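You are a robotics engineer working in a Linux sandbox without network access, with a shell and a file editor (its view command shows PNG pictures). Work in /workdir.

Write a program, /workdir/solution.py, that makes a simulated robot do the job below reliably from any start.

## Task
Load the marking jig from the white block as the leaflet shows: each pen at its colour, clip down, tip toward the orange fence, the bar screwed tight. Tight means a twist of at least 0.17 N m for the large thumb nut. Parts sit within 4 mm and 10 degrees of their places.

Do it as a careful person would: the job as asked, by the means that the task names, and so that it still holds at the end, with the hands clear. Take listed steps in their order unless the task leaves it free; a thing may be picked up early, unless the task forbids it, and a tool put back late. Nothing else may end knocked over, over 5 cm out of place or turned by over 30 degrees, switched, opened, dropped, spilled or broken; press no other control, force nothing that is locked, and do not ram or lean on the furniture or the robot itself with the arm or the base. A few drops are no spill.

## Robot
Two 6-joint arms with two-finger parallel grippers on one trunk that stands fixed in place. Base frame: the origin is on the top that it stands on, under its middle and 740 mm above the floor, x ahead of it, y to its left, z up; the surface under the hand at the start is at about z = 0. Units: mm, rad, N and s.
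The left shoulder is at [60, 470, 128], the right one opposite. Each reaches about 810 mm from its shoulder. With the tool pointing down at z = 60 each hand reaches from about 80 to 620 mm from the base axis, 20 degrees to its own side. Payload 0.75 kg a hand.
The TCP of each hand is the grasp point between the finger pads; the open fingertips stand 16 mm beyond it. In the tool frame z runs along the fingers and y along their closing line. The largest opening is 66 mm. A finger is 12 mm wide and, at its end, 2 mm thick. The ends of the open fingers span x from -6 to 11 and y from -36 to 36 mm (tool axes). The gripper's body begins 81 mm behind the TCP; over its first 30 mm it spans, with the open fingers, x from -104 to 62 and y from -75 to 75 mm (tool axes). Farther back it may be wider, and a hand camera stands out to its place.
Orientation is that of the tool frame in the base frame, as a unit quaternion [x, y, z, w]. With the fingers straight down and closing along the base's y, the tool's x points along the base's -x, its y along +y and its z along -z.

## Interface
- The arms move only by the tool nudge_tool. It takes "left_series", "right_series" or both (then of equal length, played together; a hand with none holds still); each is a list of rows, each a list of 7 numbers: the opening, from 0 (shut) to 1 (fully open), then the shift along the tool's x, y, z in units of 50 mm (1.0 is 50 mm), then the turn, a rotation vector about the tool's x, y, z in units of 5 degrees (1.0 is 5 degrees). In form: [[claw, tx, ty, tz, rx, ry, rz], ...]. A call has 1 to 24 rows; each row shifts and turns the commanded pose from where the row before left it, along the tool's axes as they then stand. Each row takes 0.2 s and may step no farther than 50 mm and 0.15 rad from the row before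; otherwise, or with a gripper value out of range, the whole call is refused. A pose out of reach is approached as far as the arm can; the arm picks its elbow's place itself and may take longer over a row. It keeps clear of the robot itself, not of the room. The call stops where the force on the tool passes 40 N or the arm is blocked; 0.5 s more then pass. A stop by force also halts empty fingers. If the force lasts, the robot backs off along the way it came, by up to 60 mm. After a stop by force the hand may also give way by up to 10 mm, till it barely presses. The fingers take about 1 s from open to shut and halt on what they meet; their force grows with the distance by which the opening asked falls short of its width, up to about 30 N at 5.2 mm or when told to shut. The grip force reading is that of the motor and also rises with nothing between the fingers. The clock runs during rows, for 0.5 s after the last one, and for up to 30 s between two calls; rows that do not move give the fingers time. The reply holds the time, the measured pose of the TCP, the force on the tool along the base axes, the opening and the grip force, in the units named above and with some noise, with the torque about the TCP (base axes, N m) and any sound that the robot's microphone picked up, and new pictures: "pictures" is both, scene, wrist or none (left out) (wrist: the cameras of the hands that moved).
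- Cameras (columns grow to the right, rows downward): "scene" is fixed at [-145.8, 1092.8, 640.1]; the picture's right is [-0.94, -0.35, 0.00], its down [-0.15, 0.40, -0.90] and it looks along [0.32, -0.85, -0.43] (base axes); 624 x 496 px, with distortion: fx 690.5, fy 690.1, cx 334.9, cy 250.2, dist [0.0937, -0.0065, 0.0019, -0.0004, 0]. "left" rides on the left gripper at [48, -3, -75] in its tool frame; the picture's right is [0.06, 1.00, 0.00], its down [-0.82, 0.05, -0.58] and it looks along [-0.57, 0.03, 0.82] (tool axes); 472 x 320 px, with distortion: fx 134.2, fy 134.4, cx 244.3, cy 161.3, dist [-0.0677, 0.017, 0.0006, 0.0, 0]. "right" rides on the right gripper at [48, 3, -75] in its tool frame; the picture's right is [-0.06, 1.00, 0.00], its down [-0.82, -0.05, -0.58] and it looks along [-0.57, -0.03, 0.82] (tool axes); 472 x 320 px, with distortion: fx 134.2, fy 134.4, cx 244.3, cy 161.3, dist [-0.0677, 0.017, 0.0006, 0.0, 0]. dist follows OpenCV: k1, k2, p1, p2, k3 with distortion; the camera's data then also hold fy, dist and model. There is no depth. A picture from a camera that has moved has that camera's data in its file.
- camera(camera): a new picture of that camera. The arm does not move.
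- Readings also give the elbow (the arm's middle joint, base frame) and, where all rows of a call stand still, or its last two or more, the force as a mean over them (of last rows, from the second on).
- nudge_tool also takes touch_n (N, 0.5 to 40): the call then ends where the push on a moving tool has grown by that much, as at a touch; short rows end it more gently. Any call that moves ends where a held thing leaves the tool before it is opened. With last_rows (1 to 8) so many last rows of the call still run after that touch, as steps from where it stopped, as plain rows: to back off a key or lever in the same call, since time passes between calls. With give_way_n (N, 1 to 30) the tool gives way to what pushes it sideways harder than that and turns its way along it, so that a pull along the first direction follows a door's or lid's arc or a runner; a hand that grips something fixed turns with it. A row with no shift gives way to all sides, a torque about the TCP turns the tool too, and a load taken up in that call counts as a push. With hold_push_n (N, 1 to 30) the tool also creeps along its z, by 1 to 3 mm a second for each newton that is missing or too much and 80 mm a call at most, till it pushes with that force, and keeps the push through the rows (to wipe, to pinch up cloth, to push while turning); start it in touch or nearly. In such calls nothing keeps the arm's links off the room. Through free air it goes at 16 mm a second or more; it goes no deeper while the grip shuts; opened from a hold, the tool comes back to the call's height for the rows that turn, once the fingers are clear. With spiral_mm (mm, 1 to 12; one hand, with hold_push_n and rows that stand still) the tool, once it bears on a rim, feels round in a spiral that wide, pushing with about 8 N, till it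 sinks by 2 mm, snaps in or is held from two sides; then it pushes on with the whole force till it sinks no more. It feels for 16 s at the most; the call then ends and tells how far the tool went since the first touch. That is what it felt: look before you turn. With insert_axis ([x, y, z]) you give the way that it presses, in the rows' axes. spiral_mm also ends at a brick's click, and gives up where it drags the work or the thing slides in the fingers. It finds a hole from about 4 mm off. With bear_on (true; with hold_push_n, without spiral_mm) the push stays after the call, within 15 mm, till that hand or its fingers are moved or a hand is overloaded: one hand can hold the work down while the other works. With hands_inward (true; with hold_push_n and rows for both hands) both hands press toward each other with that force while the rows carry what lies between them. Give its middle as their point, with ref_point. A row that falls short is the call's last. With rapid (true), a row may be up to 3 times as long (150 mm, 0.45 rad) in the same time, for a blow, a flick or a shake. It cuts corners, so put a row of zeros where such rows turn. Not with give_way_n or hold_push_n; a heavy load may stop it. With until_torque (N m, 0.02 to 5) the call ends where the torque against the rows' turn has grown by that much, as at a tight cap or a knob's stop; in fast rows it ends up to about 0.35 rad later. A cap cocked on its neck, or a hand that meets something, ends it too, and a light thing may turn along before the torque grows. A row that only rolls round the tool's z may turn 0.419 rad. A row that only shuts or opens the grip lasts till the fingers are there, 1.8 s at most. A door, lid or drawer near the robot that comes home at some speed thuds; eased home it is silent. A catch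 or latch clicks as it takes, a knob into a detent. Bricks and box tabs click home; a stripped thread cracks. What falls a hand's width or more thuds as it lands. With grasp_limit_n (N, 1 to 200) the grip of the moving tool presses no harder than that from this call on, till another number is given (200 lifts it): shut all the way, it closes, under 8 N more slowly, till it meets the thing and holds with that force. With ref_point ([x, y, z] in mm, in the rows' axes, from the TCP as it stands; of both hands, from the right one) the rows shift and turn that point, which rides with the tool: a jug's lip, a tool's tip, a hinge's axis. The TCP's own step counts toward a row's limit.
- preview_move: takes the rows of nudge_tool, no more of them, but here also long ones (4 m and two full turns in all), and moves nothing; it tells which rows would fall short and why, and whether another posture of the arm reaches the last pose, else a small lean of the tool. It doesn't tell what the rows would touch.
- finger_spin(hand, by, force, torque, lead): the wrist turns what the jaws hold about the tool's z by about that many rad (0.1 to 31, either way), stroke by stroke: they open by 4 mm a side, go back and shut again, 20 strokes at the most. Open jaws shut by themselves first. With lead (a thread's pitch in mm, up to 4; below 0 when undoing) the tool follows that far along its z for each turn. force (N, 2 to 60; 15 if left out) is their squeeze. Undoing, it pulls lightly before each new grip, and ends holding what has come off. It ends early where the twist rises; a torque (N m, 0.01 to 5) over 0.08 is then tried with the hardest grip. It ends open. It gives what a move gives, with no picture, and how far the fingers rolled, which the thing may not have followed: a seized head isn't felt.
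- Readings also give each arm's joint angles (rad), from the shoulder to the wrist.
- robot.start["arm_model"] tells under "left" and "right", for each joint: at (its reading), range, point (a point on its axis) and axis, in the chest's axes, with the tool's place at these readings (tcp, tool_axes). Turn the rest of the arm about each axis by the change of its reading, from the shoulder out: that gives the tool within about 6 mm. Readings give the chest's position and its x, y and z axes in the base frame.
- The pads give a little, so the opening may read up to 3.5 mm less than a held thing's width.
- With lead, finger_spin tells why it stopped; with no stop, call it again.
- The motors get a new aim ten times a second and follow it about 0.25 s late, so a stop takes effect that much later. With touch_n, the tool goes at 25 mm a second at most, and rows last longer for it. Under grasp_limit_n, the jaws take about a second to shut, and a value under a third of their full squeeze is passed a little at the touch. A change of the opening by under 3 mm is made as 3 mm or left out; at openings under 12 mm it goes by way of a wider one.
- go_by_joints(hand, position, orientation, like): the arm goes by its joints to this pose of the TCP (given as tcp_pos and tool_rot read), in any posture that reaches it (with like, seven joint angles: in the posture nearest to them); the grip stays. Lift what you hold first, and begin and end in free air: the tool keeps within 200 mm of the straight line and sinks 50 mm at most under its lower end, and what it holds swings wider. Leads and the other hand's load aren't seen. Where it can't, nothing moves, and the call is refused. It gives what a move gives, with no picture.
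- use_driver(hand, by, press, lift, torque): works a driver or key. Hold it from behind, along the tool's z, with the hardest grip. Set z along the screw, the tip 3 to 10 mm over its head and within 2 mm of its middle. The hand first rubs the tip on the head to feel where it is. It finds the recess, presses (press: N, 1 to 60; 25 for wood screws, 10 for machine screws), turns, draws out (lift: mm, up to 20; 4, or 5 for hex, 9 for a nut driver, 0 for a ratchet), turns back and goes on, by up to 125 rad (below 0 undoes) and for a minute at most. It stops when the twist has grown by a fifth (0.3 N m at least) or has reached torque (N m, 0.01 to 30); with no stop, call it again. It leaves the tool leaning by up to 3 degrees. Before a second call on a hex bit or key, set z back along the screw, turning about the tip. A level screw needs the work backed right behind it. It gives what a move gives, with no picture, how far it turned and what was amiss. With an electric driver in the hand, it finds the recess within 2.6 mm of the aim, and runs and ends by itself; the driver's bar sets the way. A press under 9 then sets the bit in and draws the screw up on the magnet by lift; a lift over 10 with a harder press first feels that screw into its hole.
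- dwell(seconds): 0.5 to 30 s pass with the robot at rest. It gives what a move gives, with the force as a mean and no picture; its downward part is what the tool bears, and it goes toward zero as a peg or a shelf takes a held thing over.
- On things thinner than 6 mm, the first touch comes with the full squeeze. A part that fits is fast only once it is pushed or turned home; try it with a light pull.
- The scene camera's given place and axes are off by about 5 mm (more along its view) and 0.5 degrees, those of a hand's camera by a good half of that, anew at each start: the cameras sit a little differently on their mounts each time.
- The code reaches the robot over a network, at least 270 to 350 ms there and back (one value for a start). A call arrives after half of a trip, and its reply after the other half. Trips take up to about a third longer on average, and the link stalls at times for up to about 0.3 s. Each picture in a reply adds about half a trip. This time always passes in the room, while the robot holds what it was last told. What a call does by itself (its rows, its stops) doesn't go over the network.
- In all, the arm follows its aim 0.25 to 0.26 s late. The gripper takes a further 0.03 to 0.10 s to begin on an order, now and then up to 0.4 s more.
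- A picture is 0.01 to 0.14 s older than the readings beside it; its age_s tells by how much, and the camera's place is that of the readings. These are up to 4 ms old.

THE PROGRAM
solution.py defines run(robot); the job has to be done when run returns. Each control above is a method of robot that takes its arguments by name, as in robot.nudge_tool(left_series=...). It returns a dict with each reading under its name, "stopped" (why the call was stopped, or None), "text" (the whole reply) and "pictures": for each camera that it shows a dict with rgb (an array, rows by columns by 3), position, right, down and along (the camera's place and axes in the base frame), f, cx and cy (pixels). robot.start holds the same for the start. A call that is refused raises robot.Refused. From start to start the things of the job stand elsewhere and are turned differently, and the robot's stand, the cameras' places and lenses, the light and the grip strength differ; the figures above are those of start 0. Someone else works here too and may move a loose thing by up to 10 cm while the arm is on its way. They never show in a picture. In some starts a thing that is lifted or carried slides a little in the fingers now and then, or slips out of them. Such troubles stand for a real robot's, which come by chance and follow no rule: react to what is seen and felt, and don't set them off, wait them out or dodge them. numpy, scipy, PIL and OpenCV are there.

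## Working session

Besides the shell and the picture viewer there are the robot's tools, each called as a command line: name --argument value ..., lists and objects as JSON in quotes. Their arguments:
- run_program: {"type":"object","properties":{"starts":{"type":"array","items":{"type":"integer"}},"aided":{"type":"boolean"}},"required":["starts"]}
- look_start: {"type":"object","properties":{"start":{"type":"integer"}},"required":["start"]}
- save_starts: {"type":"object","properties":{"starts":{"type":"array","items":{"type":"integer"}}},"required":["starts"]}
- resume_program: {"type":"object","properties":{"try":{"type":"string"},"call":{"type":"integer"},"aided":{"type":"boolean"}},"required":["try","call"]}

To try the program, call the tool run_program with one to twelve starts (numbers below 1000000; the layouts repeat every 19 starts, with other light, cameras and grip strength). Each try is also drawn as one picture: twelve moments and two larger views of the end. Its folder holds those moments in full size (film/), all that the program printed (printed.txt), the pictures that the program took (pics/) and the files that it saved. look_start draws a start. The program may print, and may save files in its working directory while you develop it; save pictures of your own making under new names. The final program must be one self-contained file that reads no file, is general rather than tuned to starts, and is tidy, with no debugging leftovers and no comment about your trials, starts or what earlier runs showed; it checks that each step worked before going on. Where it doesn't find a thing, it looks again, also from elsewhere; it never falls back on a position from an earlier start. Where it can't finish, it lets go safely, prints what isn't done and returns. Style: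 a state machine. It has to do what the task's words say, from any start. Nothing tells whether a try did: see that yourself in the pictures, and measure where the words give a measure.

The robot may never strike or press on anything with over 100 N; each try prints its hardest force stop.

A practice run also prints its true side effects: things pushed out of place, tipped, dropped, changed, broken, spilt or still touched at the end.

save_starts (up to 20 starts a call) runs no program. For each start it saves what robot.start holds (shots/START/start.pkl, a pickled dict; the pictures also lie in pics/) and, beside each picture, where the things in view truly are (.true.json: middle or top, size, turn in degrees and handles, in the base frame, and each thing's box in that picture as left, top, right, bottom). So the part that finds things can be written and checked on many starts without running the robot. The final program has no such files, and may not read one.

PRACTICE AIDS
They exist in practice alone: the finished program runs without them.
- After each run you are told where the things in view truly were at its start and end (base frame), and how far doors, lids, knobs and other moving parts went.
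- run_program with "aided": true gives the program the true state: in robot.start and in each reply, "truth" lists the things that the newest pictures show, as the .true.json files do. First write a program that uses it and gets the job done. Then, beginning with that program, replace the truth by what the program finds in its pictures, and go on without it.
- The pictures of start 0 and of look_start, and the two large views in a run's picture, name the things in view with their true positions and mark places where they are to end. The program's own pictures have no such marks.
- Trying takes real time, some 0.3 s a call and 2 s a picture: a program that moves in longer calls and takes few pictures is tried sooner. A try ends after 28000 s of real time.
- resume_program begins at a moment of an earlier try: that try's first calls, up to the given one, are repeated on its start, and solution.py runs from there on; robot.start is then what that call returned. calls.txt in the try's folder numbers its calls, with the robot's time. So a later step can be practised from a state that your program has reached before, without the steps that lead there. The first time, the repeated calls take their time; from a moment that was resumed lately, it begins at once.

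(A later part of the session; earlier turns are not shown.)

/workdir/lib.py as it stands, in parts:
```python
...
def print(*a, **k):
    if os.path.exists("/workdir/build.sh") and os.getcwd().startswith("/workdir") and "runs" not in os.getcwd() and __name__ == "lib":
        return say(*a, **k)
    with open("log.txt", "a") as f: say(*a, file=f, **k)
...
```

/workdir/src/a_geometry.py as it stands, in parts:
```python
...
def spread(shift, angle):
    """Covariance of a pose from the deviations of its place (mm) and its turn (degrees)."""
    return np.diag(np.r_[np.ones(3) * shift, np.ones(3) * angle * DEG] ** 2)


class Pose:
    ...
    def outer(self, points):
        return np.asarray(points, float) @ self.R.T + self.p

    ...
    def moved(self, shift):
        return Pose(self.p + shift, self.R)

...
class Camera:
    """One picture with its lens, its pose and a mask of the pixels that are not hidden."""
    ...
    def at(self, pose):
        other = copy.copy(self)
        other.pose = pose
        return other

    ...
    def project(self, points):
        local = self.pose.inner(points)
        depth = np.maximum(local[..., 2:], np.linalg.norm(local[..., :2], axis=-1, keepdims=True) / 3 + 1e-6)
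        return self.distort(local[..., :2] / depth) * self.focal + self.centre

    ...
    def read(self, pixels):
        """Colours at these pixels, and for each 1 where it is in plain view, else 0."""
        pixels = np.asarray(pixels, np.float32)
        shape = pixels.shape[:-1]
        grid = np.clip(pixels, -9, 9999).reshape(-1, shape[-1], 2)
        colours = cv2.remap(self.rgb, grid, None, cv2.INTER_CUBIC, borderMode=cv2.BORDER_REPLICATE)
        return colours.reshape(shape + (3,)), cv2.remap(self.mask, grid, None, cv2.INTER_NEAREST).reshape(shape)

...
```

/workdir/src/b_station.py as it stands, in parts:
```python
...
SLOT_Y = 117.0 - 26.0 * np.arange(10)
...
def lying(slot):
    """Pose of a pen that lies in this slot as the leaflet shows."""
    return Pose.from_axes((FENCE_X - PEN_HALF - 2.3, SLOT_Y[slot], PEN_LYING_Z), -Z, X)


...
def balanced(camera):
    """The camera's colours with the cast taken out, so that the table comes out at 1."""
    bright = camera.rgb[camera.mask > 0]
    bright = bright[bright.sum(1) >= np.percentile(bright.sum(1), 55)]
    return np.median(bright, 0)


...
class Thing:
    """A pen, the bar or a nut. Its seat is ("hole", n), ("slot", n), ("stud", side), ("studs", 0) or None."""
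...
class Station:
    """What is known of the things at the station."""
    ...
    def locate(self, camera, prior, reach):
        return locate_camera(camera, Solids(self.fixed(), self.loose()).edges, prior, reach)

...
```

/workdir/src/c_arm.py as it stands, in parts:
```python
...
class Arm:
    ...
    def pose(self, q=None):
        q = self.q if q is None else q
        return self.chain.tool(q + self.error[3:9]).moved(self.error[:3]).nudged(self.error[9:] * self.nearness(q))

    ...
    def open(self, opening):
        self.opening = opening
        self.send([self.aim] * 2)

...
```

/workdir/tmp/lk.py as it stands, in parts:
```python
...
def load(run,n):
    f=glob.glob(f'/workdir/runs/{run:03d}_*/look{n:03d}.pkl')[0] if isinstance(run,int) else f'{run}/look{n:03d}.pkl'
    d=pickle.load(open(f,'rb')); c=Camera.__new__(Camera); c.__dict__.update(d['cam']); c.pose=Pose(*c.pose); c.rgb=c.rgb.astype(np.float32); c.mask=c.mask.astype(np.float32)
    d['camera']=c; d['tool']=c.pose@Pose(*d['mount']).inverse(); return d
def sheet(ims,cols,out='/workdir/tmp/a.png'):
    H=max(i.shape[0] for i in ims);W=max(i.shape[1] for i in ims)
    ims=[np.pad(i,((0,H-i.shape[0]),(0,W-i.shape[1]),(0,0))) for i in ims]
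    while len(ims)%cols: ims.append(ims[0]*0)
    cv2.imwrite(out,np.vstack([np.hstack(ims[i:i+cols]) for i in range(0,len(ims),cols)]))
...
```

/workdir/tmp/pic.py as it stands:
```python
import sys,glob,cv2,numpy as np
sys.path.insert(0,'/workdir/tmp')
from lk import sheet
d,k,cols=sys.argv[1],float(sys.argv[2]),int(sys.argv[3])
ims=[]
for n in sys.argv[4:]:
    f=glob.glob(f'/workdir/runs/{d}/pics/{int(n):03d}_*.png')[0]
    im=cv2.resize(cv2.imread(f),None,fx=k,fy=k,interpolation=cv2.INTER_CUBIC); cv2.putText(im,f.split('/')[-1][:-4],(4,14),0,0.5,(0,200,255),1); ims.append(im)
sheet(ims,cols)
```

```bash
cd /workdir && cat src/c_arm.py
```

```text
# ----------------------------------------------------------------------------- the arms

SHOULDER = np.array([60.0, 470, 128])
JOINT_POINTS = np.array([[0, 0, 0], [0, 0, 0], [59.55, 0, 300], [59.55, 0, 500], [59.55, 0, 600], [59.55, 0, 705]])
STRETCHED_TCP = np.array([59.55, 0, 799.8])
MOVING_JOINTS = [0, 1, 3, 4, 5, 6]
JOINT_LOW = np.array([-3.03, -1.79, 0.06, -3.03, -1.81, -3.03])
JOINT_HIGH = np.array([3.03, 1.2, 3.08, 3.03, 2.18, 3.03])
FULL_OPENING = 66.0
CAMERA_MOUNTS = {"left": Pose((47.58, -2.75, -74.49), turn((-0.4898, -0.4612, 1.4597))),
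                 "right": Pose((47.62, 2.89, -75.85), turn((-0.469, -0.4977, 1.5746)))}
# One finger in the tool frame, y counted from its pad: sharp edges of its outline, and all that it hides.
FINGER_EDGES = [((9.91, 2.65, 11.54), (16.99, 20.87, -26.44), 14), ((1.07, -0.01, 15.98), (6.99, 0.16, 16.45), 3),
                ((-22.83, 6.05, -43.39), (-2.13, 0.27, 12.54), 20), ((25.36, 17.45, -43.83), (25.66, 22.73, -43.68), 4)]
FINGER_OUTLINE = np.array([(-0.9, 0, 15.8), (9, 0.2, 16.6), (18.4, 24.5, -34), (26, 25.4, -43.6), (26, 26, -50),
                           (22, 27, -57), (20, 28, -69), (0, 28, -85), (-25, 0, -85), (-25.3, 3, -58),
                           (-25.3, 6.7, -50)])


def lattice(corners, gap=12.0):
    """Points about `gap` apart on all lines between these corners."""
    corners = np.asarray(corners, float)
    points = np.vstack([np.linspace(a, b, int(np.linalg.norm(a - b) / gap) + 2)
                        for i, a in enumerate(corners) for b in corners[:i]])
    return points[np.unique((points / (0.6 * gap)).round(), axis=0, return_index=True)[1]]


def block_points(xs, ys, zs):
    return lattice([(x, y, z) for x in xs for y in ys for z in zs], 20)


FINGER_POINTS = np.vstack([
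    lattice([(-1, 0, 16), (9, 0, 16), (9, 2, 16), (-1, 2, 16), (18, 25, -34), (-20, 22, -36)], 7),
    block_points((-25, 26), (5, 27), (-43, -70))])
HAND_POINTS = np.vstack([
    block_points((-25, 25), (-75, 75), (-72, -105)), block_points((46, 66), (-12, 12), (-74, -94)),
    block_points((-108, -50), (-21, 21), (-95, -138)), block_points((-30, 30), (-30, 30), (-110, -225))])
# How far the aim must lead each joint as it falls or rises (the shoulder's per metre of reach), and the doubt in that.
FRICTION = np.array([[-0.0025, -0.095, -0.013, -0.003, -0.005, -0.003], [0.0025, -0.006, 0.003, 0.003, 0.004, 0.003]])
FRICTION_DOUBT = np.array([0.003, 0.04, 0.012, 0.004, 0.008, 0.004])


def robot_body(berth):
    """The camera pole and the arms' feet in the base frame, as wide as the arms shun them, and this much wider."""
    mast = [(33 + berth) * heading(k * np.pi / 4) + Z * 100 for k in range(8)]
    body = [post(0, 0, 62 + berth, (0, 60), "black"), post(0, 0, 53 + berth, (60, 125), "black"),
            Prism(mast, np.array([-200, 0, 600]), "black")]
    return body + [post(SHOULDER[0], side * SHOULDER[1], radius + berth, (0, top), "black")
                   for side in (1, -1) for radius, top in ((102, 110), (62, 170))]


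def hand_points(opening):
    finger = FINGER_POINTS + Y * opening / 2
    return np.vstack([finger, finger * (1, -1, 1), HAND_POINTS])


class Chain:
    """Kinematics of one arm in the base frame."""

    def __init__(self, side):
        self.sign = -1 if side == "left" else 1
        self.shoulder = SHOULDER * (1, -self.sign, 1)
        self.axes = np.array([Z * self.sign, Y, Y, Z * self.sign, Y, Z * self.sign])

    def links(self, q):
        """Pose of the tool, and a point on each joint's axis with that axis."""
        link, points, axes = Pose(self.shoulder), [], []
        for axis, point, angle in zip(self.axes, JOINT_POINTS, q):
            points.append(link.outer(point))
            axes.append(link.R @ axis)
            rotation = turn(axis * angle)
            link = link @ Pose(point - rotation @ point, rotation)
        return link @ Pose(STRETCHED_TCP), np.array(points), np.array(axes)

    def tool(self, q):
        return self.links(q)[0]

    def jacobian(self, q):
        tool, points, axes = self.links(q)
        return np.vstack([np.cross(axes, tool.p - points).T, axes.T])

    def joints(self, tool):
        """Joint angles for this pose, with the elbow up and the wrist bent down; None if it is too far."""
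        wrist = tool.outer((0, 0, -199.8)) - self.shoulder
        upper, kink = np.hypot(59.55, 300), np.arctan2(59.55, 300)
        bend = (wrist @ wrist - upper ** 2 - 300 ** 2) / (600 * upper)
        if abs(bend) > 0.995:
            return None
        bend, bearing = np.arccos(bend), np.arctan2(wrist[1], wrist[0])
        lift = (np.arctan2(np.hypot(*wrist[:2]), wrist[2]) - kink
                - np.arctan2(300 * np.sin(bend), upper + 300 * np.cos(bend)))
        forearm = turn(Z * bearing) @ turn(Y * (lift + bend + kink))
        a, b, c = Rotation.from_matrix(forearm.T @ tool.R).as_euler("ZYZ")
        return np.array([self.sign * bearing, lift, bend + kink, self.sign * a, b, self.sign * c])


def joint_gap(a, b):
    """Roughly how far the hand moves between two sets of joint angles."""
    return np.linalg.norm((a - b) * (450, 450, 400, 200, 220, 100))


def find_way(start, goal, clear, lifts):
    """Corners of a clear way in joint space: from either end grows a tree, first straight up, then at random."""
    chance = np.random.default_rng(0)
    low = np.maximum(np.minimum(start, goal) - (0.2, 0.6, 0.6, 0.3, 0.4, 0.1), JOINT_LOW)
    high = np.minimum(np.maximum(start, goal) + (0.2, 0.1, 0.1, 0.3, 0.4, 0.1), JOINT_HIGH)
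    trees = [[start]], [[goal]]
    way = [start, goal] if clear(start, goal) else None
    for k in range(1200):
        if way:
            break
        own, other, seeds = trees[k % 2], trees[1 - k % 2], lifts[k % 2]
        wish = seeds[k // 2] if k // 2 < len(seeds) and seeds[k // 2] is not None else chance.uniform(low, high)
        branch = min(own, key=lambda path: joint_gap(path[-1], wish))
        node = branch[-1] + (wish - branch[-1]) * min(1, 150 / joint_gap(branch[-1], wish))
        if clear(branch[-1], node):
            own.append(branch + [node])
            back = min(other, key=lambda path: joint_gap(path[-1], node))
            if clear(node, back[-1]):
                way = (own[-1] + back[::-1])[::1 - 2 * (k % 2)]
    for _ in range(2 if way and len(way) > 2 else 0):
        rest, way = [way[0]] + [q for a, b in zip(way, way[1:]) for q in ((a + b) / 2, b)], []
        while rest:
            far = next((k for k in range(len(rest) - 1, 0, -1) if clear(way[0], rest[k])), 0) if way else 0
            way, rest = [rest[far]] + way, rest[far + 1:]
    return way


class Arm:
    """An arm that learns from its camera where it truly is, and from its readings how it trails its aim."""

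    STRAY = spread(0.9, 0.25)       # what fixed joint offsets leave unexplained

    def __init__(self, robot, side, station):
        self.robot, self.side, self.station, self.chain = robot, side, station, Chain(side)
        self.note(robot.start)
        self.aim = self.q.copy()
        self.opening = self.width
        self.mount = CAMERA_MOUNTS[side]
        # Shift of the base, offsets of the six joints, and the stray of the tool near the last picture.
        self.error = np.zeros(15)
        self.error_cov = np.diag(np.r_[150, 150, 3, 0.3, [0.05] * 5, [0] * 6] ** 2)
        self.error_cov[9:, 9:] = self.STRAY
        self.seen_at = self.q.copy()
        self.oriented = self.located = False    # whether any picture, and the last one, showed where the station is
        self.friction = FRICTION.copy()
        self.direction = np.zeros(6)
        self.berth = 0                          # grows whenever the arm has shied from the robot's own body
        self.load, self.held = None, None       # the thing in the fingers, and its pose in the tool frame

    def call(self, control, **arguments):
        try:
            return getattr(self.robot, control)(**arguments)
        except self.robot.Refused as refusal:
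            raise Trouble(f"{control} was refused: {refusal}") from refusal

    def note(self, reply):
        """Takes the readings of a reply; the tool's place makes up for the rounding of the joint angles."""
        self.q = np.array(reply[self.side + "_joint angles"])[MOVING_JOINTS]
        read = Pose(reply[self.side + "_tcp_pos"], Rotation.from_quat(reply[self.side + "_tool_rot"]).as_matrix())
        jacobian = self.chain.jacobian(self.q)[:3]
        self.q += np.linalg.solve(jacobian.T @ jacobian + 300 ** 2 * np.eye(6),
                                  jacobian.T @ (read.p - self.chain.tool(self.q).p))
        self.width = reply[self.side + "_gripper_width"]
        self.reply = reply

    # ---- where the tool truly is

    def nearness(self, q):
        return np.exp(-np.linalg.norm(q - self.seen_at) / 1.2)

    def pose(self, q=None):
        q = self.q if q is None else q
        return self.chain.tool(q + self.error[3:9]).moved(self.error[:3]).nudged(self.error[9:] * self.nearness(q))

    def solve(self, pose):
        """The joint readings at which the tool truly has this pose; None if there are none."""
        stray = np.zeros(6)
        for _ in range(3):
            q = self.chain.joints(pose.nudged(-stray).moved(-self.error[:3]))
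            if q is None:
                return None
            q = q - self.error[3:9]
            stray = self.error[9:] * self.nearness(q)
        return q if (q > JOINT_LOW).all() and (q < JOINT_HIGH).all() else None

    def picture(self):
        """A new picture, posed in the tool frame, with the fingers masked."""
        camera = Camera(self.call("camera", camera=self.side)["pictures"][self.side]).at(self.mount)
        for side in (1, -1):
            camera.hide((FINGER_OUTLINE + Y * self.width / 2) * (1, side, 1), 3)
        camera.hide([(0, -90, -69), (0, 90, -69), (0, 90, -110), (0, -90, -110)])
        return camera

    def fit_mount(self, camera):
        """Finds where the camera sits on the hand from the outline of the fingers."""
        points, directions = [], []
        for start, end, count in FINGER_EDGES:
            for side in (1, -1):
                points += list((np.linspace(start, end, count) + Y * self.width / 2) * (1, side, 1))
                directions += [np.subtract(start, end) * (side, 1, side)] * count
        points, directions = np.array(points), np.array(directions)
        self.mount = locate_camera(camera.at(CAMERA_MOUNTS[self.side]),
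                                   lambda seen, _: Edges(seen, points, directions, np.ones_like(points)),
                                   spread(2.5, 0.25), 30)[0].pose

    def sensitivity(self):
        """How the camera's pose changes with each part of the error."""
        lever = np.eye(6)
        lever[:3, 3:] = np.cross(np.eye(3), self.pose().R @ self.mount.p).T
        return lever @ np.hstack([np.eye(6)[:, :3], self.chain.jacobian(self.q + self.error[3:9]), np.eye(6)])

    def forget(self):
        """Lets the stray fade by how far the arm has gone since the last picture."""
        fade = np.r_[np.ones(9), np.full(6, 0.95 * self.nearness(self.q))]
        self.error, self.error_cov = self.error * fade, self.error_cov * np.outer(fade, fade)
        self.error_cov[9:, 9:] += (1 - fade[-1] ** 2) * self.STRAY
        self.seen_at = self.q.copy()

    def learn(self, camera, cov):
        """Iterated Kalman update of the error from a located camera."""
        before = self.error.copy()
        for _ in range(4):
            slopes = self.sensitivity()
            gain = self.error_cov @ slopes.T @ np.linalg.inv(slopes @ self.error_cov @ slopes.T + cov)
            self.error = before + gain @ (camera.pose.minus(self.pose() @ self.mount) + slopes @ (self.error - before))
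        self.error_cov = self.error_cov - gain @ slopes @ self.error_cov

    def look(self):
        """Takes a picture, corrects the arm by the station in it, and returns it posed in the station frame."""
        camera = self.picture()
        plain = camera.mask
        for prism in self.carried():
            camera.hide_prism(prism)
        self.forget()
        camera = camera.at(self.pose() @ self.mount)
        if not self.oriented:
            located, match = self.station.find(camera)
        else:
            slopes = self.sensitivity()
            located, match = self.station.locate(camera, 3 * slopes @ self.error_cov @ slopes.T + spread(0.5, 0.15), 16)
        self.located = match.count >= 50 and match.good >= 0.5
        trace(self, camera, located, match)
        if self.located:
            self.oriented = True
            self.learn(located, 2 * match.cov + spread(0.12, 0.03))
        camera = camera.at(self.pose() @ self.mount)
        camera.mask = plain
        return camera

    # ---- moving

    def trail(self, q, direction):
        """How far the aim must lead each joint that moves in this direction."""
        reach = np.hypot(*(self.chain.tool(q).outer((0, 0, -100)) - self.chain.shoulder)[:2]) / 1000
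        scale = np.array([1, reach, 1, 1, 1, 1])
        return np.where(direction > 0, self.friction[1], np.where(direction < 0, self.friction[0], 0)) * scale, scale

    def rows(self, aims):
        """Rows of nudge_tool that lead the aim through these joint angles."""
        rows, last = [], self.chain.tool(self.aim)
        for aim in aims:
            pose = self.chain.tool(aim)
            step = (last.inverse() @ pose).minus(Pose(np.zeros(3)))
            rows.append([min(self.opening / FULL_OPENING, 1), *(step[:3] / 50), *(step[3:] / (5 * DEG))])
            last = pose
        return [[float(value) for value in row] for row in rows]

    def strides(self, a, b):
        """How many rows it takes from one aim to the next."""
        step = self.chain.tool(b).minus(self.chain.tool(a))
        return int(max(np.linalg.norm(step[:3]) / 46, np.linalg.norm(step[3:]) / 0.14)) + 1

    def nudge(self, rows, aim, **options):
        """Runs rows that end at this aim; tells whether they ran to their end. Only a twist may stop them."""
        self.note(self.call("nudge_tool", **{self.side + "_series": rows}, **options))
        stopped = self.reply["stopped"]
        if "out of reach" in self.reply["text"]:
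            stopped = f"the {self.side} hand fell short of its aim"
            self.berth += 6 * ("body" in self.reply["text"])
        self.aim = (self.q if stopped else aim).copy()
        trace_move(self, aim)
        if stopped and not ("until_torque" in options and "torque" in stopped):
            self.wake()
            raise Trouble(stopped)
        return not stopped

    def send(self, aims, **options):
        aims = [q for a, b in zip([self.aim] + aims, aims) for q in np.linspace(a, b, self.strides(a, b) + 1)[1:]]
        for first in range(0, len(aims), 24):
            part = aims[first:first + 24]
            self.nudge(self.rows(part), part[-1], **options)

    def lead(self, path):
        """The aims that take the joints along a path, each leading by the friction that it meets."""
        aims, last, lead = [], self.q, self.aim - self.q
        for q in path:
            moving = np.abs(q - last) > 0.0004
            self.direction = np.where(moving, np.sign(q - last), self.direction)
            lead = np.where(moving, self.trail(q, self.direction)[0], lead)
            aims.append(q + lead)
            last = q
        return aims

    def paced(self, corners, pace):
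        """Joint angles row by row along straight lines in joint space, easing in and out."""
        fine = np.vstack([corners[0]] + [np.linspace(a, b, 9)[1:] for a, b in zip(corners, corners[1:])])
        poses = [self.chain.tool(q) for q in fine]
        steps = np.array([b.minus(a) for a, b in zip(poses, poses[1:])])
        cost = np.max([np.linalg.norm(steps[:, :3], axis=1) / pace, np.abs(np.diff(fine, axis=0)).max(1) / 0.15,
                       np.linalg.norm(steps[:, 3:], axis=1) / 0.125], axis=0)
        cost = np.r_[0, np.cumsum(cost + 1e-9)]
        count = int(np.ceil(cost[-1])) + 2
        speed = np.minimum(np.minimum(np.arange(count) + 1, np.arange(count, 0, -1)), 2.5)
        marks = np.cumsum(speed) / speed.sum() * cost[-1]
        return np.array([np.interp(marks, cost, joint) for joint in fine.T]).T

    def reach(self, pose):
        q = self.solve(pose)
        if q is None:
            raise Trouble(f"the {self.side} hand cannot reach {pose.p.round()}")
        return q

    def travel(self, corners, pace=30):
        """Goes through these joint angles and learns the friction from where it comes to rest."""
        path = self.paced([self.q] + list(corners), pace)
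        aims = self.lead(path)
        self.send(aims + aims[-1:])
        steady = (path[-1] - path[max(len(path) - 6, 0)]) * self.direction > 0.012
        self.learn_friction(steady & (np.abs(self.q - path[-1]) < 0.03), 0.15)

    def learn_friction(self, joints, rate):
        """Takes note of how far these joints, which have just come to rest, trail their aim."""
        trailing = (self.aim - self.q) / self.trail(self.q, self.direction)[1]
        telling = joints & (self.direction == [[-1], [1]])
        self.friction = np.clip(self.friction + rate * telling * (trailing - self.friction),
                                FRICTION - FRICTION_DOUBT, FRICTION + FRICTION_DOUBT)

    def carried(self):
        return self.load.prisms(self.held) if self.load else []

    def outline(self):
        """Points on the hand and its load in the tool frame."""
        return np.vstack([hand_points(max(self.opening, self.width))] + [lattice(p.corners, 8) for p in self.carried()])

    def obstacles(self, but=None):
        body = [prism.placed(Pose(self.error[:3])) for prism in robot_body(self.berth)]
        return Solids(self.station.obstacles(but) + body)

    def ease(self, *poses):
        """How far the joints stay from their limits and from awkward postures at these poses."""
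        qs = [self.solve(pose) for pose in poses]
        if any(q is None for q in qs):
            return -1.0
        qs = np.array(qs)
        return min((qs - JOINT_LOW).min(), (JOINT_HIGH - qs).min(), qs[:, 2].min() - 0.5, qs[:, 4].min() - 0.3)

    def swing(self, pose, pace=40):
        """Goes to this pose by the joints, on a way that keeps the hand and its load clear."""
        if not self.load:
            with contextlib.suppress(Trouble):
                self.anchor()
        goal, obstacles, points = self.reach(pose), self.obstacles(), self.outline()
        ends = [self.pose().outer(points), pose.outer(points)]
        spare = [np.minimum(obstacles.clearance(end), 4) - 1 for end in ends]

        def clear(a, b):
            """Whether the way keeps a berth that grows with the distance from either end."""
            for q in np.linspace(a, b, int(joint_gap(a, b) / 14) + 2)[::-1]:
                there = self.pose(q).outer(points)
                needed = [room + 0.15 * np.linalg.norm(there - end, axis=1) for room, end in zip(spare, ends)]
                if (obstacles.clearance(there) < np.minimum(np.min(needed, 0), 22)).any():
                    return False
            return True

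        lifts = [[self.solve(end.moved(Z * rise)) for rise in (20, 45, 80, 120)] for end in (self.pose(), pose)]
        way = find_way(self.q, goal, clear, lifts)
        if way is None:
            raise Trouble(f"the {self.side} hand finds no clear way to {pose.p.round()}")
        self.travel(way[1:], pace)

    def slide(self, pose, pace=15):
        """Goes to this pose in a straight line."""
        start = self.pose()
        step = pose.minus(start)
        count = int(np.linalg.norm(step * (1, 1, 1, 150, 150, 150)) / 25) + 1
        self.travel([self.reach(start.nudged(step * (k + 1) / count)) for k in range(count)], pace)

    def wriggle(self, pose):
        """Creeps to this pose while the shoulder and the wrist sway, so that holes find their pins."""
        rows = np.arange(1, 37)
        path = np.linspace(self.q, self.reach(pose), len(rows) + 1)[1:]
        for joint, sway, period in ((0, 0.003, 6), (4, 0.006, 9)):
            path[:, joint] += sway * np.minimum(rows / 15, 1) * np.sin(2 * np.pi * rows / period)
        self.send(self.lead(path))

    def settle(self, pose, within=(1.0, 1.0, 1.5), degrees=(1.2, 1.2, 1.2), tries=6):
        """Nudges the tool until it is this near to the pose, along and about the station's axes."""
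        goal, weights = self.reach(pose), 1 / np.r_[within, np.multiply(degrees, DEG)]
        for _ in range(tries):
            miss, start = pose.minus(self.pose()), self.q
            if (np.abs(miss * weights) < 1).all():
                break
            slopes = self.chain.jacobian(start) * weights[:, None]
            step = np.linalg.solve(slopes.T @ slopes + np.eye(6) / 0.03 ** 2, slopes.T @ (miss * weights))
            needed = np.linalg.norm(slopes * step, axis=0) > 0.35
            self.direction = np.where(needed, np.sign(step), self.direction)
            fresh, harder = start + step + self.trail(goal, self.direction)[0], self.aim + 0.5 * step
            pushed = np.where(step > 0, np.maximum(fresh, harder), np.minimum(fresh, harder))
            aim = np.where(needed, np.clip(pushed, fresh - FRICTION_DOUBT, fresh + FRICTION_DOUBT), self.aim)
            self.send([aim, aim])
            self.learn_friction(needed & ((self.q - start) * self.direction > 0.002), 0.4)
            trace_settle(self, pose, miss)

    def steady(self):
        """Puts the aim midway in the joints' friction, so that the tool stays put as its load changes."""
        self.send([self.q + self.friction.mean(0) * self.trail(self.q, self.direction)[1]])

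    def anchor(self):
        """Gives the aim anew as a whole, since rows are steps whose small errors add up."""
        tool = self.chain.tool(self.aim)
        self.note(self.call("go_by_joints", hand=self.side, position=tool.p.tolist(),
                            orientation=Rotation.from_matrix(tool.R).as_quat().tolist(),
                            like=np.insert(self.aim, 2, 0).tolist()))

    def wake(self):
        """Takes up a known aim a little above where the tool is."""
        self.aim = self.q - (0, 0.04, 0, 0, 0, 0)
        self.anchor()

    def roll(self, angle, stride, **options):
        """Rolls the tool about its own z; tells whether it got there."""
        count = int(abs(angle) / stride) + 1
        row = [self.opening / FULL_OPENING, 0, 0, 0, 0, 0, float(angle / count / (5 * DEG))]
        for first in range(0, count, 24):
            rows = [row] * min(24, count - first)
            if not self.nudge(rows, self.aim + np.eye(6)[5] * self.chain.sign * angle * len(rows) / count, **options):
                return False
        return True

    def overlook(self, target, distance):
        """Looks at the target from this far, as nearly from above as the arm can; None if it cannot."""
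        away = unit((target - self.error[:3] - self.chain.shoulder) * (1, 1, 0))
        obstacles, points = self.obstacles(), self.outline()
        for tilt in np.arange(0, 37, 12) * DEG:
            for front in (-X, Y, -Y):
                axes = Pose.from_axes(target, front, away * np.sin(tilt) - Z * np.cos(tilt))
                pose = axes @ Pose(-self.mount.p - Z * distance)
                if self.ease(pose) > 0.08 and obstacles.clearance(pose.outer(points)).min() > 15:
                    self.swing(pose)
                    return self.look()
        return None

    # ---- holding

    def shut(self, *widths, force=200):
        """Shuts the fingers on a thing that should have one of these widths."""
        self.opening = 0
        self.send([self.aim] * 2, grasp_limit_n=force)
        if min(abs(self.width - width) for width in widths) > 3.5:
            raise Trouble(f"the {self.side} fingers shut to {self.width} mm instead of {widths[0]}")

    def open(self, opening):
        self.opening = opening
        self.send([self.aim] * 2)

    def take(self, thing, held):
        self.station.things.remove(thing)
        self.load, self.held, thing.seat = thing, held, None

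    def leave(self, opening, pose, seat=None):
        """Lets go of the load, which then has this pose."""
        self.open(opening)
        thing, self.load = self.load, None
        thing.pose, thing.seat = pose, seat
        self.station.things.append(thing)
```

```bash
cd /workdir && cat src/dev.py tmp/lk.py build.sh; for s in 139 142 143 145 147; do echo == $s; cat runs/039_start$s/printed.txt | head -20; done; head -5 runs/039_start139/calls.txt
```

```text
import pickle, time
np.set_printoptions(precision=2, suppress=True, linewidth=200)
import builtins, os
say = builtins.print
def print(*a, **k):
    if os.path.exists("/workdir/build.sh") and os.getcwd().startswith("/workdir") and "runs" not in os.getcwd() and __name__ == "lib":
        return say(*a, **k)
    with open("log.txt", "a") as f: say(*a, file=f, **k)
COUNT = [0]
def overlay(camera, match=None, k=3):
    im = np.clip(camera.rgb * (0.75 + 0.25 * camera.mask[..., None]), 0, 255).astype(np.uint8)
    im = cv2.resize(im, None, fx=k, fy=k, interpolation=cv2.INTER_CUBIC)
    if match is not None and hasattr(match, "edges"):
        for p, ok in zip(match.edges.pixels, match.fits):
            cv2.circle(im, tuple((((p + .5) * k - .5) * 16).round().astype(int)), 16, (0, 255, 0) if ok else (255, 0, 255), -1, cv2.LINE_AA, 4)
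    return im[..., ::-1]
def slim(camera):
    c = copy.copy(camera); c.rgb = camera.rgb.astype(np.uint8); c.mask = camera.mask.astype(np.uint8)
    d = dict(c.__dict__); d["pose"] = (c.pose.p, c.pose.R); return d
OFFSET = np.zeros(3)
def truths(arm):
    return [dict(t, centre=np.array(t["centre"]) - OFFSET) for t in getattr(arm, "last_truth", None) or []]
def trace(arm, camera, located, match):
    COUNT[0] += 1
    tool = (located.pose @ arm.mount.inverse()).minus(camera.pose @ arm.mount.inverse())
    note = ""
    if arm.load and truths(arm):
        c = arm.pose().outer(arm.held.p)
        t = min(truths(arm), key=lambda t: np.linalg.norm(t["centre"] - c))
        note = f"HELD {t['name'][-3:]} {arm.pose().R.T @ (t['centre'] - c)} tilt {t['tilt']} yaw {t['yaw']}"
    print(f"look {COUNT[0]} {arm.side} t={arm.reply['t']:.0f} n={match.count} good={match.good:.2f} tool {tool[:3].round(1)} {(tool[3:]/DEG).round(1)}", note)
    c = copy.copy(located); c.mask = arm.last_mask
    pickle.dump(dict(cam=slim(c), side=arm.side, q=arm.q, width=arm.width, mount=(arm.mount.p, arm.mount.R), truth=truths(arm), error=arm.error, tool_before=(arm.pose().p, arm.pose().R),
                     strip=arm.station.strip, things=[(t.kind, t.pose.p, t.pose.R, t.colour, t.seat) for t in arm.station.things if t.pose],
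                     held=arm.load and (arm.load.kind, arm.held.p, arm.held.R, arm.load.colour)), open(f"look{COUNT[0]:03d}.pkl", "wb"))
def trace_settle(arm, pose, miss):
    m = pose.minus(arm.pose())
    print("      settle", miss[:3].round(1), "->", m[:3].round(1), (m[3:] / DEG).round(1))
def trace_move(arm, aim):
    r = arm.reply
    with open("moves.pkl", "ab") as f: pickle.dump(dict(side=arm.side, aim=aim, q=arm.q.copy(), dir=arm.direction.copy(), t=r["t"], F=r[arm.side + "_ft_force"], T=r[arm.side + "_torque"], stopped=r["stopped"], load=bool(arm.load), w=arm.width, text=r["text"][-200:]), f)
    if r["stopped"]: print("      STOP", r["t"], r["stopped"])
    if "heard" in r["text"] or "sound" in r["text"]: print("      SOUND", r["t"], r["text"][-160:])
def trace_state(job, state):
    if all(a.oriented for a in job.arms.values()) and not job.station.strip:
        OFFSET[:2] = (-sum(a.error[:2] for a in job.arms.values()) / 100).round() * 50
    if state.__name__ not in ("decide", "choose_pen"):
        print("==", state.__name__, "t", max(a.reply["t"] for a in job.arms.values()), "calls", CALLS[0], "cpu", round(time.process_time()), job.plan[0] if isinstance(job.plan, tuple) else "")
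def trace_trouble(trouble):
    import traceback
    if not isinstance(trouble, Trouble): print("UNFORESEEN", traceback.format_exc())
CALLS = [0]
_call, _picture = Arm.call, Arm.picture
def call(self, control, **k):
    CALLS[0] += 1
    r = _call(self, control, **k)
    if control == "camera": self.last_truth = r.get("truth")
    return r
def picture(self):
    c = _picture(self); self.last_mask = c.mask; return c
Arm.call, Arm.picture = call, picture
_run = run
def run(robot):
    import traceback
    try: _run(robot)
    except Exception: print(traceback.format_exc()); say(traceback.format_exc()[-600:])
    lines = [l for l in open("log.txt") if not l.startswith((" ", "look", "=="))]
    say("".join(l[:150].rstrip() + "\n" for l in [l for l in lines if 'slipped out' not in l][:7] + lines[7:][-1:]))
import sys; sys.path.insert(0,'/workdir')
from lib import *
import glob
def load(run,n):
    f=glob.glob(f'/workdir/runs/{run:03d}_*/look{n:03d}.pkl')[0] if isinstance(run,int) else f'{run}/look{n:03d}.pkl'
    d=pickle.load(open(f,'rb')); c=Camera.__new__(Camera); c.__dict__.update(d['cam']); c.pose=Pose(*c.pose); c.rgb=c.rgb.astype(np.float32); c.mask=c.mask.astype(np.float32)
    d['camera']=c; d['tool']=c.pose@Pose(*d['mount']).inverse(); return d
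def sheet(ims,cols,out='/workdir/tmp/a.png'):
    H=max(i.shape[0] for i in ims);W=max(i.shape[1] for i in ims)
    ims=[np.pad(i,((0,H-i.shape[0]),(0,W-i.shape[1]),(0,0))) for i in ims]
    while len(ims)%cols: ims.append(ims[0]*0)
    cv2.imwrite(out,np.vstack([np.hstack(ims[i:i+cols]) for i in range(0,len(ims),cols)]))
def crop(c,x0,y0,x1,y1,k,label=''):
    im=cv2.resize(c.rgb[y0:y1,x0:x1].astype(np.uint8),None,fx=k,fy=k,interpolation=cv2.INTER_CUBIC)[...,::-1].copy()
    cv2.putText(im,str(label),(4,14),0,0.5,(0,200,255),1); return im
if __name__=='__main__':
    run=int(sys.argv[1]); x0,y0,x1,y1=map(int,sys.argv[2].split(',')); k=float(sys.argv[3]); cols=int(sys.argv[4])
    sheet([crop(load(run,int(n))['camera'],x0,y0,x1,y1,k,n) for n in sys.argv[5:]],cols)
#!/bin/bash
cd /workdir
cat src/[a-f]_*.py src/dev.py > lib.py
cat lib.py "$@" > solution.py
python3 -m py_compile lib.py solution.py
== 139
lift_nut: the nut is no longer there
lift_nut: the right hand fell short of its aim
lift_nut: stopped in row 6 (right hand): the held thing left the tool; the commanded pose is now the measured one
the nut has slipped out of the right hand
The jig is loaded.
== 142
lift_nut: the nut is not where it was seen
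lift_nut: the nut is not where it was seen
lift_nut: no grip for the nut at [ 567. -303.   13.]
lift_nut: the nut is not where it was seen
lift_nut: the nut is not where it was seen
lift_nut: the nut is no longer there
The jig is loaded.
== 143
drag_bar: the bar had to be dragged clear
lift_bar: the right fingers shut to 0.0 mm instead of 19.5
drag_bar: the bar had to be dragged clear
drag_bar: the bar had to be dragged clear
put_bar_aside: stopped in row 8 (right hand): the held thing left the tool; the commanded pose is now the measured one
the bar has slipped out of the right hand
The jig is loaded.
== 145
set_nut: stopped in row 7 (right hand): the held thing left the tool; the commanded pose is now the measured one
the nut has slipped out of the right hand
lift_nut: stopped in row 8 (right hand): the force on the tool passed its limit at 40 N (the readings are from after the stop); the commanded pose is now the measured one
lift_nut: the nut is not where it was seen
set_nut: stopped in row 1 (left hand): the held thing left the tool; the commanded pose is now the measured one
the nut has slipped out of the left hand
lift_nut: the nut stands on its head
The jig is loaded.
== 147
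lift_nut: the nut is no longer there
The jig is loaded.
1 0.9 s go_by_joints
2 2.0 s go_by_joints
3 5.3 s nudge_tool
4 7.8 s nudge_tool
5 8.1 s camera
```

```bash
cd /workdir && python3 -c "
import cv2
im=cv2.imread('runs/039_start136/film.png'); print(im.shape)
import glob
for f in sorted(glob.glob('runs/039_start136/film/*')): print(f, cv2.imread(f).shape)
"; cat runs/039_start136/pics/005_*.json | head -c 700; echo; cat src/a_geometry.py | sed -n 1,140p
```

```text
(1000, 1280, 3)
runs/039_start136/film/00_0s.png (400, 640, 3)
runs/039_start136/film/01_37s.png (400, 640, 3)
runs/039_start136/film/02_88s.png (400, 640, 3)
runs/039_start136/film/03_128s.png (400, 640, 3)
runs/039_start136/film/04_206s.png (400, 640, 3)
runs/039_start136/film/05_285s.png (400, 640, 3)
runs/039_start136/film/06_444s.png (400, 640, 3)
runs/039_start136/film/07_620s.png (400, 640, 3)
runs/039_start136/film/08_764s.png (400, 640, 3)
runs/039_start136/film/09_894s.png (400, 640, 3)
runs/039_start136/film/10_1107s.png (400, 640, 3)
runs/039_start136/film/11_1267s.png (400, 640, 3)

"""Loads the marking jig: ten pens from the white block, then the clamp bar, then the two nuts.

All places are in the station frame, which is fixed to the jig: x runs from the colour strip to the
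orange fence, y towards the white block, z up from the table. Each hand finds that frame with its
own camera by matching the edges of a solid model. Units are mm, rad, N and s.
"""
import contextlib
import copy
import itertools
from collections import Counter

import cv2
import numpy as np
from scipy.ndimage import gaussian_filter1d
from scipy.spatial.transform import Rotation

X, Y, Z = np.eye(3)
DEG = np.pi / 180


class Trouble(Exception):
    """A step did not work out."""


# ----------------------------------------------------------------------------- geometry

def unit(v):
    v = np.asarray(v, float)
    return v / np.maximum(np.linalg.norm(v, axis=-1, keepdims=True), 1e-12)


def turn(vector):
    """Rotation matrix of a rotation vector."""
    return cv2.Rodrigues(np.asarray(vector, float))[0]


def heading(angle):
    return np.array([np.cos(angle), np.sin(angle), 0.0])


def wrap(angle, period=2 * np.pi):
    return (angle + period / 2) % period - period / 2


def spread(shift, angle):
    """Covariance of a pose from the deviations of its place (mm) and its turn (degrees)."""
    return np.diag(np.r_[np.ones(3) * shift, np.ones(3) * angle * DEG] ** 2)


class Pose:
    """A frame: its origin p and its axes, the columns of R."""

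    def __init__(self, p, R=np.eye(3)):
        self.p = np.array(p, float)
        self.R = np.array(R, float)

    @staticmethod
    def from_axes(p, x, z):
        """The frame with this z axis whose x axis lies nearest to x."""
        z = unit(z)
        y = unit(np.cross(z, x))
        return Pose(p, np.array([np.cross(y, z), y, z]).T)

    def __matmul__(self, other):
        return Pose(self.p + self.R @ other.p, self.R @ other.R)

    def inverse(self):
        return Pose(-self.R.T @ self.p, self.R.T)

    def outer(self, points):
        return np.asarray(points, float) @ self.R.T + self.p

    def inner(self, points):
        return (np.asarray(points, float) - self.p) @ self.R

    def moved(self, shift):
        return Pose(self.p + shift, self.R)

    def nudged(self, step):
        """Shifted by step[:3] and turned about its own origin by step[3:], in the outer axes."""
        return Pose(self.p + step[:3], turn(step[3:]) @ self.R)

    def minus(self, other):
        """The step that nudges the other pose onto this one."""
        return np.r_[self.p - other.p, Rotation.from_matrix(self.R @ other.R.T).as_rotvec()]


def rotation(axis, angle):
    return Pose((0, 0, 0), turn(axis * angle))


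def rod_frame(middle, along):
    """The frame of a lying rod, with y along it and z upwards."""
    across = np.cross(along, Z)
    return Pose.from_axes(middle, across, np.cross(across, along))


class Camera:
    """One picture with its lens, its pose and a mask of the pixels that are not hidden."""

    def __init__(self, picture):
        u, _, v = np.linalg.svd(np.array([picture[k] for k in ("right", "down", "along")], float).T)
        self.pose = Pose(picture["position"], u @ v)
        self.focal = np.array([picture["f"], picture["fy"]], float)
        self.centre = np.array([picture["cx"], picture["cy"]], float)
        self.dist = np.array(picture["dist"], float)
        self.rgb = np.asarray(picture["rgb"], np.float32)
        self.mask = np.ones(self.rgb.shape[:2], np.float32)

    def at(self, pose):
        other = copy.copy(self)
        other.pose = pose
        return other

    def distort(self, xy):
        """Where the lens shows these points of the plane one unit ahead of it."""
        k1, k2, p1, p2, k3 = self.dist
        x, y = xy[..., 0], xy[..., 1]
        r2 = x * x + y * y
        gain = 1 + r2 * (k1 + r2 * (k2 + r2 * k3))
        return np.stack([x * gain + 2 * p1 * x * y + p2 * (r2 + 2 * x * x),
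                         y * gain + p1 * (r2 + 2 * y * y) + 2 * p2 * x * y], -1)

    def project(self, points):
        local = self.pose.inner(points)
        depth = np.maximum(local[..., 2:], np.linalg.norm(local[..., :2], axis=-1, keepdims=True) / 3 + 1e-6)
        return self.distort(local[..., :2] / depth) * self.focal + self.centre

    def rays(self, pixels):
        seen = (np.asarray(pixels, float) - self.centre) / self.focal
        xy = seen.copy()
        for _ in range(25):
            xy += 0.6 * (seen - self.distort(xy))
        return unit(np.concatenate([xy, np.ones_like(xy[..., :1])], -1) @ self.pose.R.T)

    def read(self, pixels):
        """Colours at these pixels, and for each 1 where it is in plain view, else 0."""
        pixels = np.asarray(pixels, np.float32)
        shape = pixels.shape[:-1]
        grid = np.clip(pixels, -9, 9999).reshape(-1, shape[-1], 2)cat: 'runs/039_start136/pics/005_*.json': No such file or directory
```

```bash
cd /workdir && cat > tmp/rows3.py <<'EOF'
# clip sheet for runs of the final build: the two pictures of check_pens, laid flat
import sys,re,json; sys.path.insert(0,'/workdir/tmp')
from lk import *
OFF={0:(-50,50),5:(-50,50),2:(0,100),4:(0,100),8:(-50,0),12:(-50,0),10:(0,50)}
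def cam(f):
    j=json.load(open(f[:-4]+'.json')); j['rgb']=cv2.imread(f)[...,::-1]; return Camera(j)
ims=[]; st=Station()
for d in sorted(glob.glob('/workdir/runs/'+sys.argv[1])):
    off=np.r_[OFF.get(int(d.split('start')[1])%19,(0,0)),0]
    fs=sorted(glob.glob(d+'/pics/*_left.png'),key=lambda f:int(f.split('/')[-1].split('_')[0]))
    P=[np.array(json.load(open(f[:-4]+'.json'))['position'])-off for f in fs]
    pairs=[k for k in range(len(fs)-1) if abs(P[k][1]-65)<35 and abs(P[k+1][1]+65)<45 and P[k][2]<190 and P[k+1][2]<190 and abs(P[k][0]-P[k+1][0])<25 and 250<P[k][0]<370]
    k=pairs[-1]; cs=[]
    for f in fs[k:k+2]:
        c=cam(f); c=c.at(c.pose.moved(-off)); c.mask[:]=1
        st.things=[Thing('pen',lying(s),'grey',('slot',s)) for s in range(10)]
        best=None
        for dy in (0,13,-13,26,-26):
            s=c.at(c.pose.moved(Y*dy))
            for prior in (spread(8,4),spread(3,1.5)): s,m=st.locate(s,prior,24)
            if best is None or m.good*m.count**.25>best[0]: best=m.good*m.count**.25,s
        cs.append(best[1])
    parts=[]
    for s in range(10):
        c=cs[s//5]; y=SLOT_Y[s]
        G=np.stack(np.meshgrid(np.arange(236,392,0.8),np.arange(y+13,y-13,-0.8),[31.],indexing='ij'),-1)[:,:,0]
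        parts.append(np.clip(c.read(c.project(G))[0]*200/balanced(c),0,255).astype(np.uint8)[...,::-1])
    im=np.hstack(parts).copy(); cv2.putText(im,d[-3:],(2,12),0,0.45,(0,255,255),1); ims.append(im); print(d[-3:],fs[k][-12:],len(pairs))
sheet(ims,4)
EOF
python3 tmp/rows3.py '039_*'
```

```text
136 435_left.png 1
137 398_left.png 1
138 401_left.png 1
139 411_left.png 1
140 411_left.png 1
141 424_left.png 1
142 401_left.png 1
143 530_left.png 2
144 409_left.png 1
145 406_left.png 1
146 410_left.png 1
147 421_left.png 1
```

View /workdir/tmp/a.png

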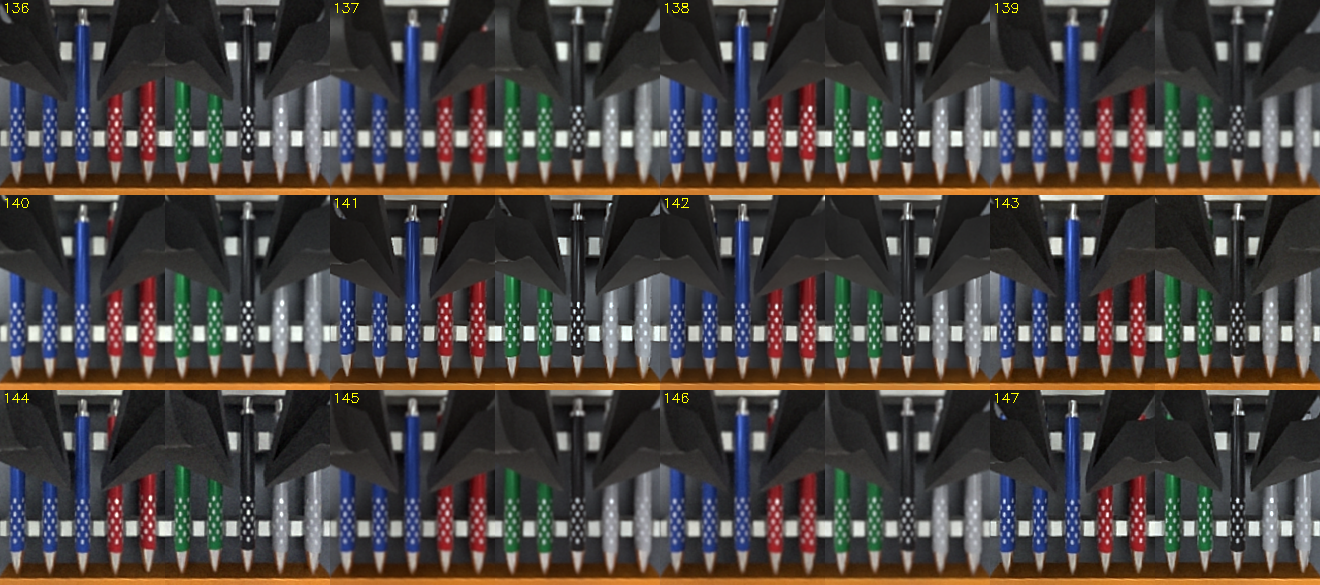

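```bash
cd /workdir && cat > tmp/rows4.py <<'EOF'
# clip sheet for runs of the final build: for each slot, the last picture from right above it
import sys,re,json; sys.path.insert(0,'/workdir/tmp')
from lk import *
OFF={0:(-50,50),5:(-50,50),2:(0,100),4:(0,100),8:(-50,0),12:(-50,0),10:(0,50)}
def cam(f):
    j=json.load(open(f[:-4]+'.json')); j['rgb']=cv2.imread(f)[...,::-1]; return Camera(j)
ims=[]; st=Station()
for d in sorted(glob.glob('/workdir/runs/'+sys.argv[1])):
    off=np.r_[OFF.get(int(d.split('start')[1])%19,(0,0)),0]
    fs=sorted(glob.glob(d+'/pics/*_left.png'),key=lambda f:int(f.split('/')[-1].split('_')[0]))
    P=[np.array(json.load(open(f[:-4]+'.json'))['position'])-off for f in fs]
    pairs=[k for k in range(len(fs)-1) if abs(P[k][1]-65)<35 and abs(P[k+1][1]+65)<45 and P[k][2]<190 and P[k+1][2]<190 and abs(P[k][0]-P[k+1][0])<25 and 250<P[k][0]<370]
    K=pairs[0]
    low=lambda k: abs(P[k][1])<160 and P[k][2]<185 and 240<P[k][0]<380
    ks=[k for k in range(2,K) if low(k) and low(k-1) and (k==K-1 or not low(k+1)) and P[k][2]>P[k-1][2]+10]
    got={}
    # one common correction from the check_pens picture, then a local fit
    st.things=[Thing('pen',lying(s),'grey',('slot',s)) for s in range(10)]
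    def loc(f,dys,shift=np.zeros(3)):
        c=cam(f); c=c.at(c.pose.moved(-off+shift)); best=None
        for dy in dys:
            s=c.at(c.pose.moved(Y*dy))
            for prior in (spread(8,4),spread(3,1.5)): s,m=st.locate(s,prior,24)
            if best is None or m.good*m.count**.25>best[0]: best=m.good*m.count**.25,s
        return best[1]
    st.things=[]
    for k in ks:
        c=loc(fs[k],(0,13,-13,26,-26))
        down=c.pose.outer(np.zeros(3)); s=int(np.argmin(abs(SLOT_Y-down[1])))
        got.setdefault('all',[]).append((s,c))
    order=[2,1,0,4,3,6,5,9,8,7]
    if len(ks)==10: got=dict(zip(order,[c for s,c in got['all']]))
    else: got=dict(got['all'])
    parts=[]
    for s in range(10):
        y=SLOT_Y[s]
        G=np.stack(np.meshgrid(np.arange(236,330,0.6),np.arange(y+10,y-10,-0.6),[31.],indexing='ij'),-1)[:,:,0]
        c=got.get(s)
        parts.append(np.clip(c.read(c.project(G))[0]*200/balanced(c),0,255).astype(np.uint8)[...,::-1] if c else np.zeros(G.shape,np.uint8))
    im=np.hstack(parts).copy(); cv2.putText(im,d[-3:],(2,12),0,0.45,(0,255,255),1); ims.append(im); print(d[-3:],len(ks),end='; ')
sheet(ims,4)
EOF
python3 tmp/rows4.py '039_*'
```

```text
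136 9; 137 10; 138 10; 139 10; 140 10; 141 10; 142 10; 143 10; 144 10; 145 10; 146 10; 147 10; 
```

View /workdir/tmp/a.png

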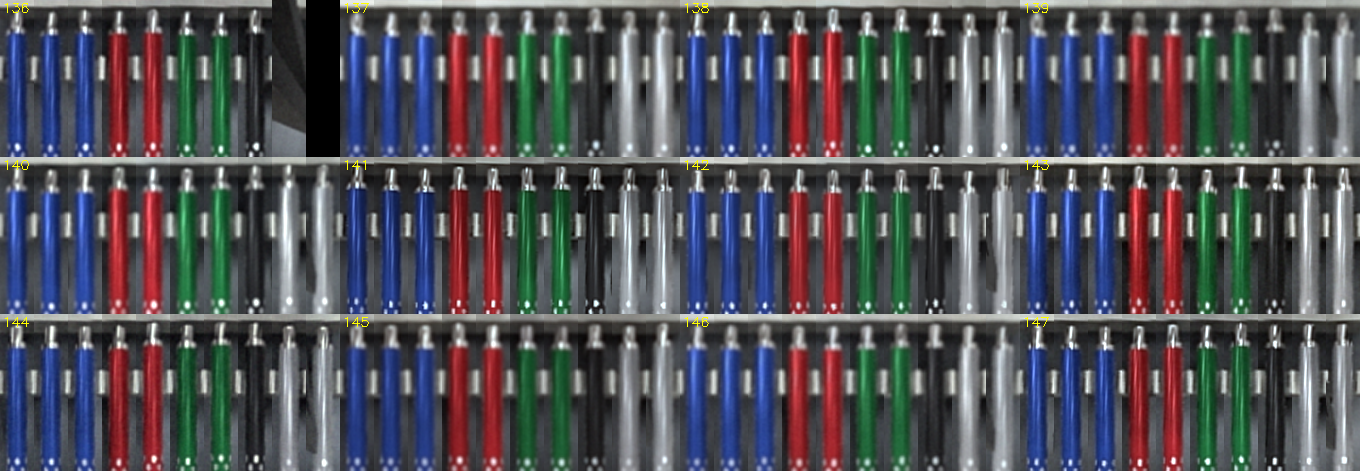

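```bash
cd /workdir && ./build.sh && python3 tmp/pic.py 039_start136 1 3 $(ls runs/039_start136/pics/*_left.png | sed 's/.*\///;s/_.*//' | awk '$1>=437 && $1<=452' | head -3)
```

```text
(no output)
```

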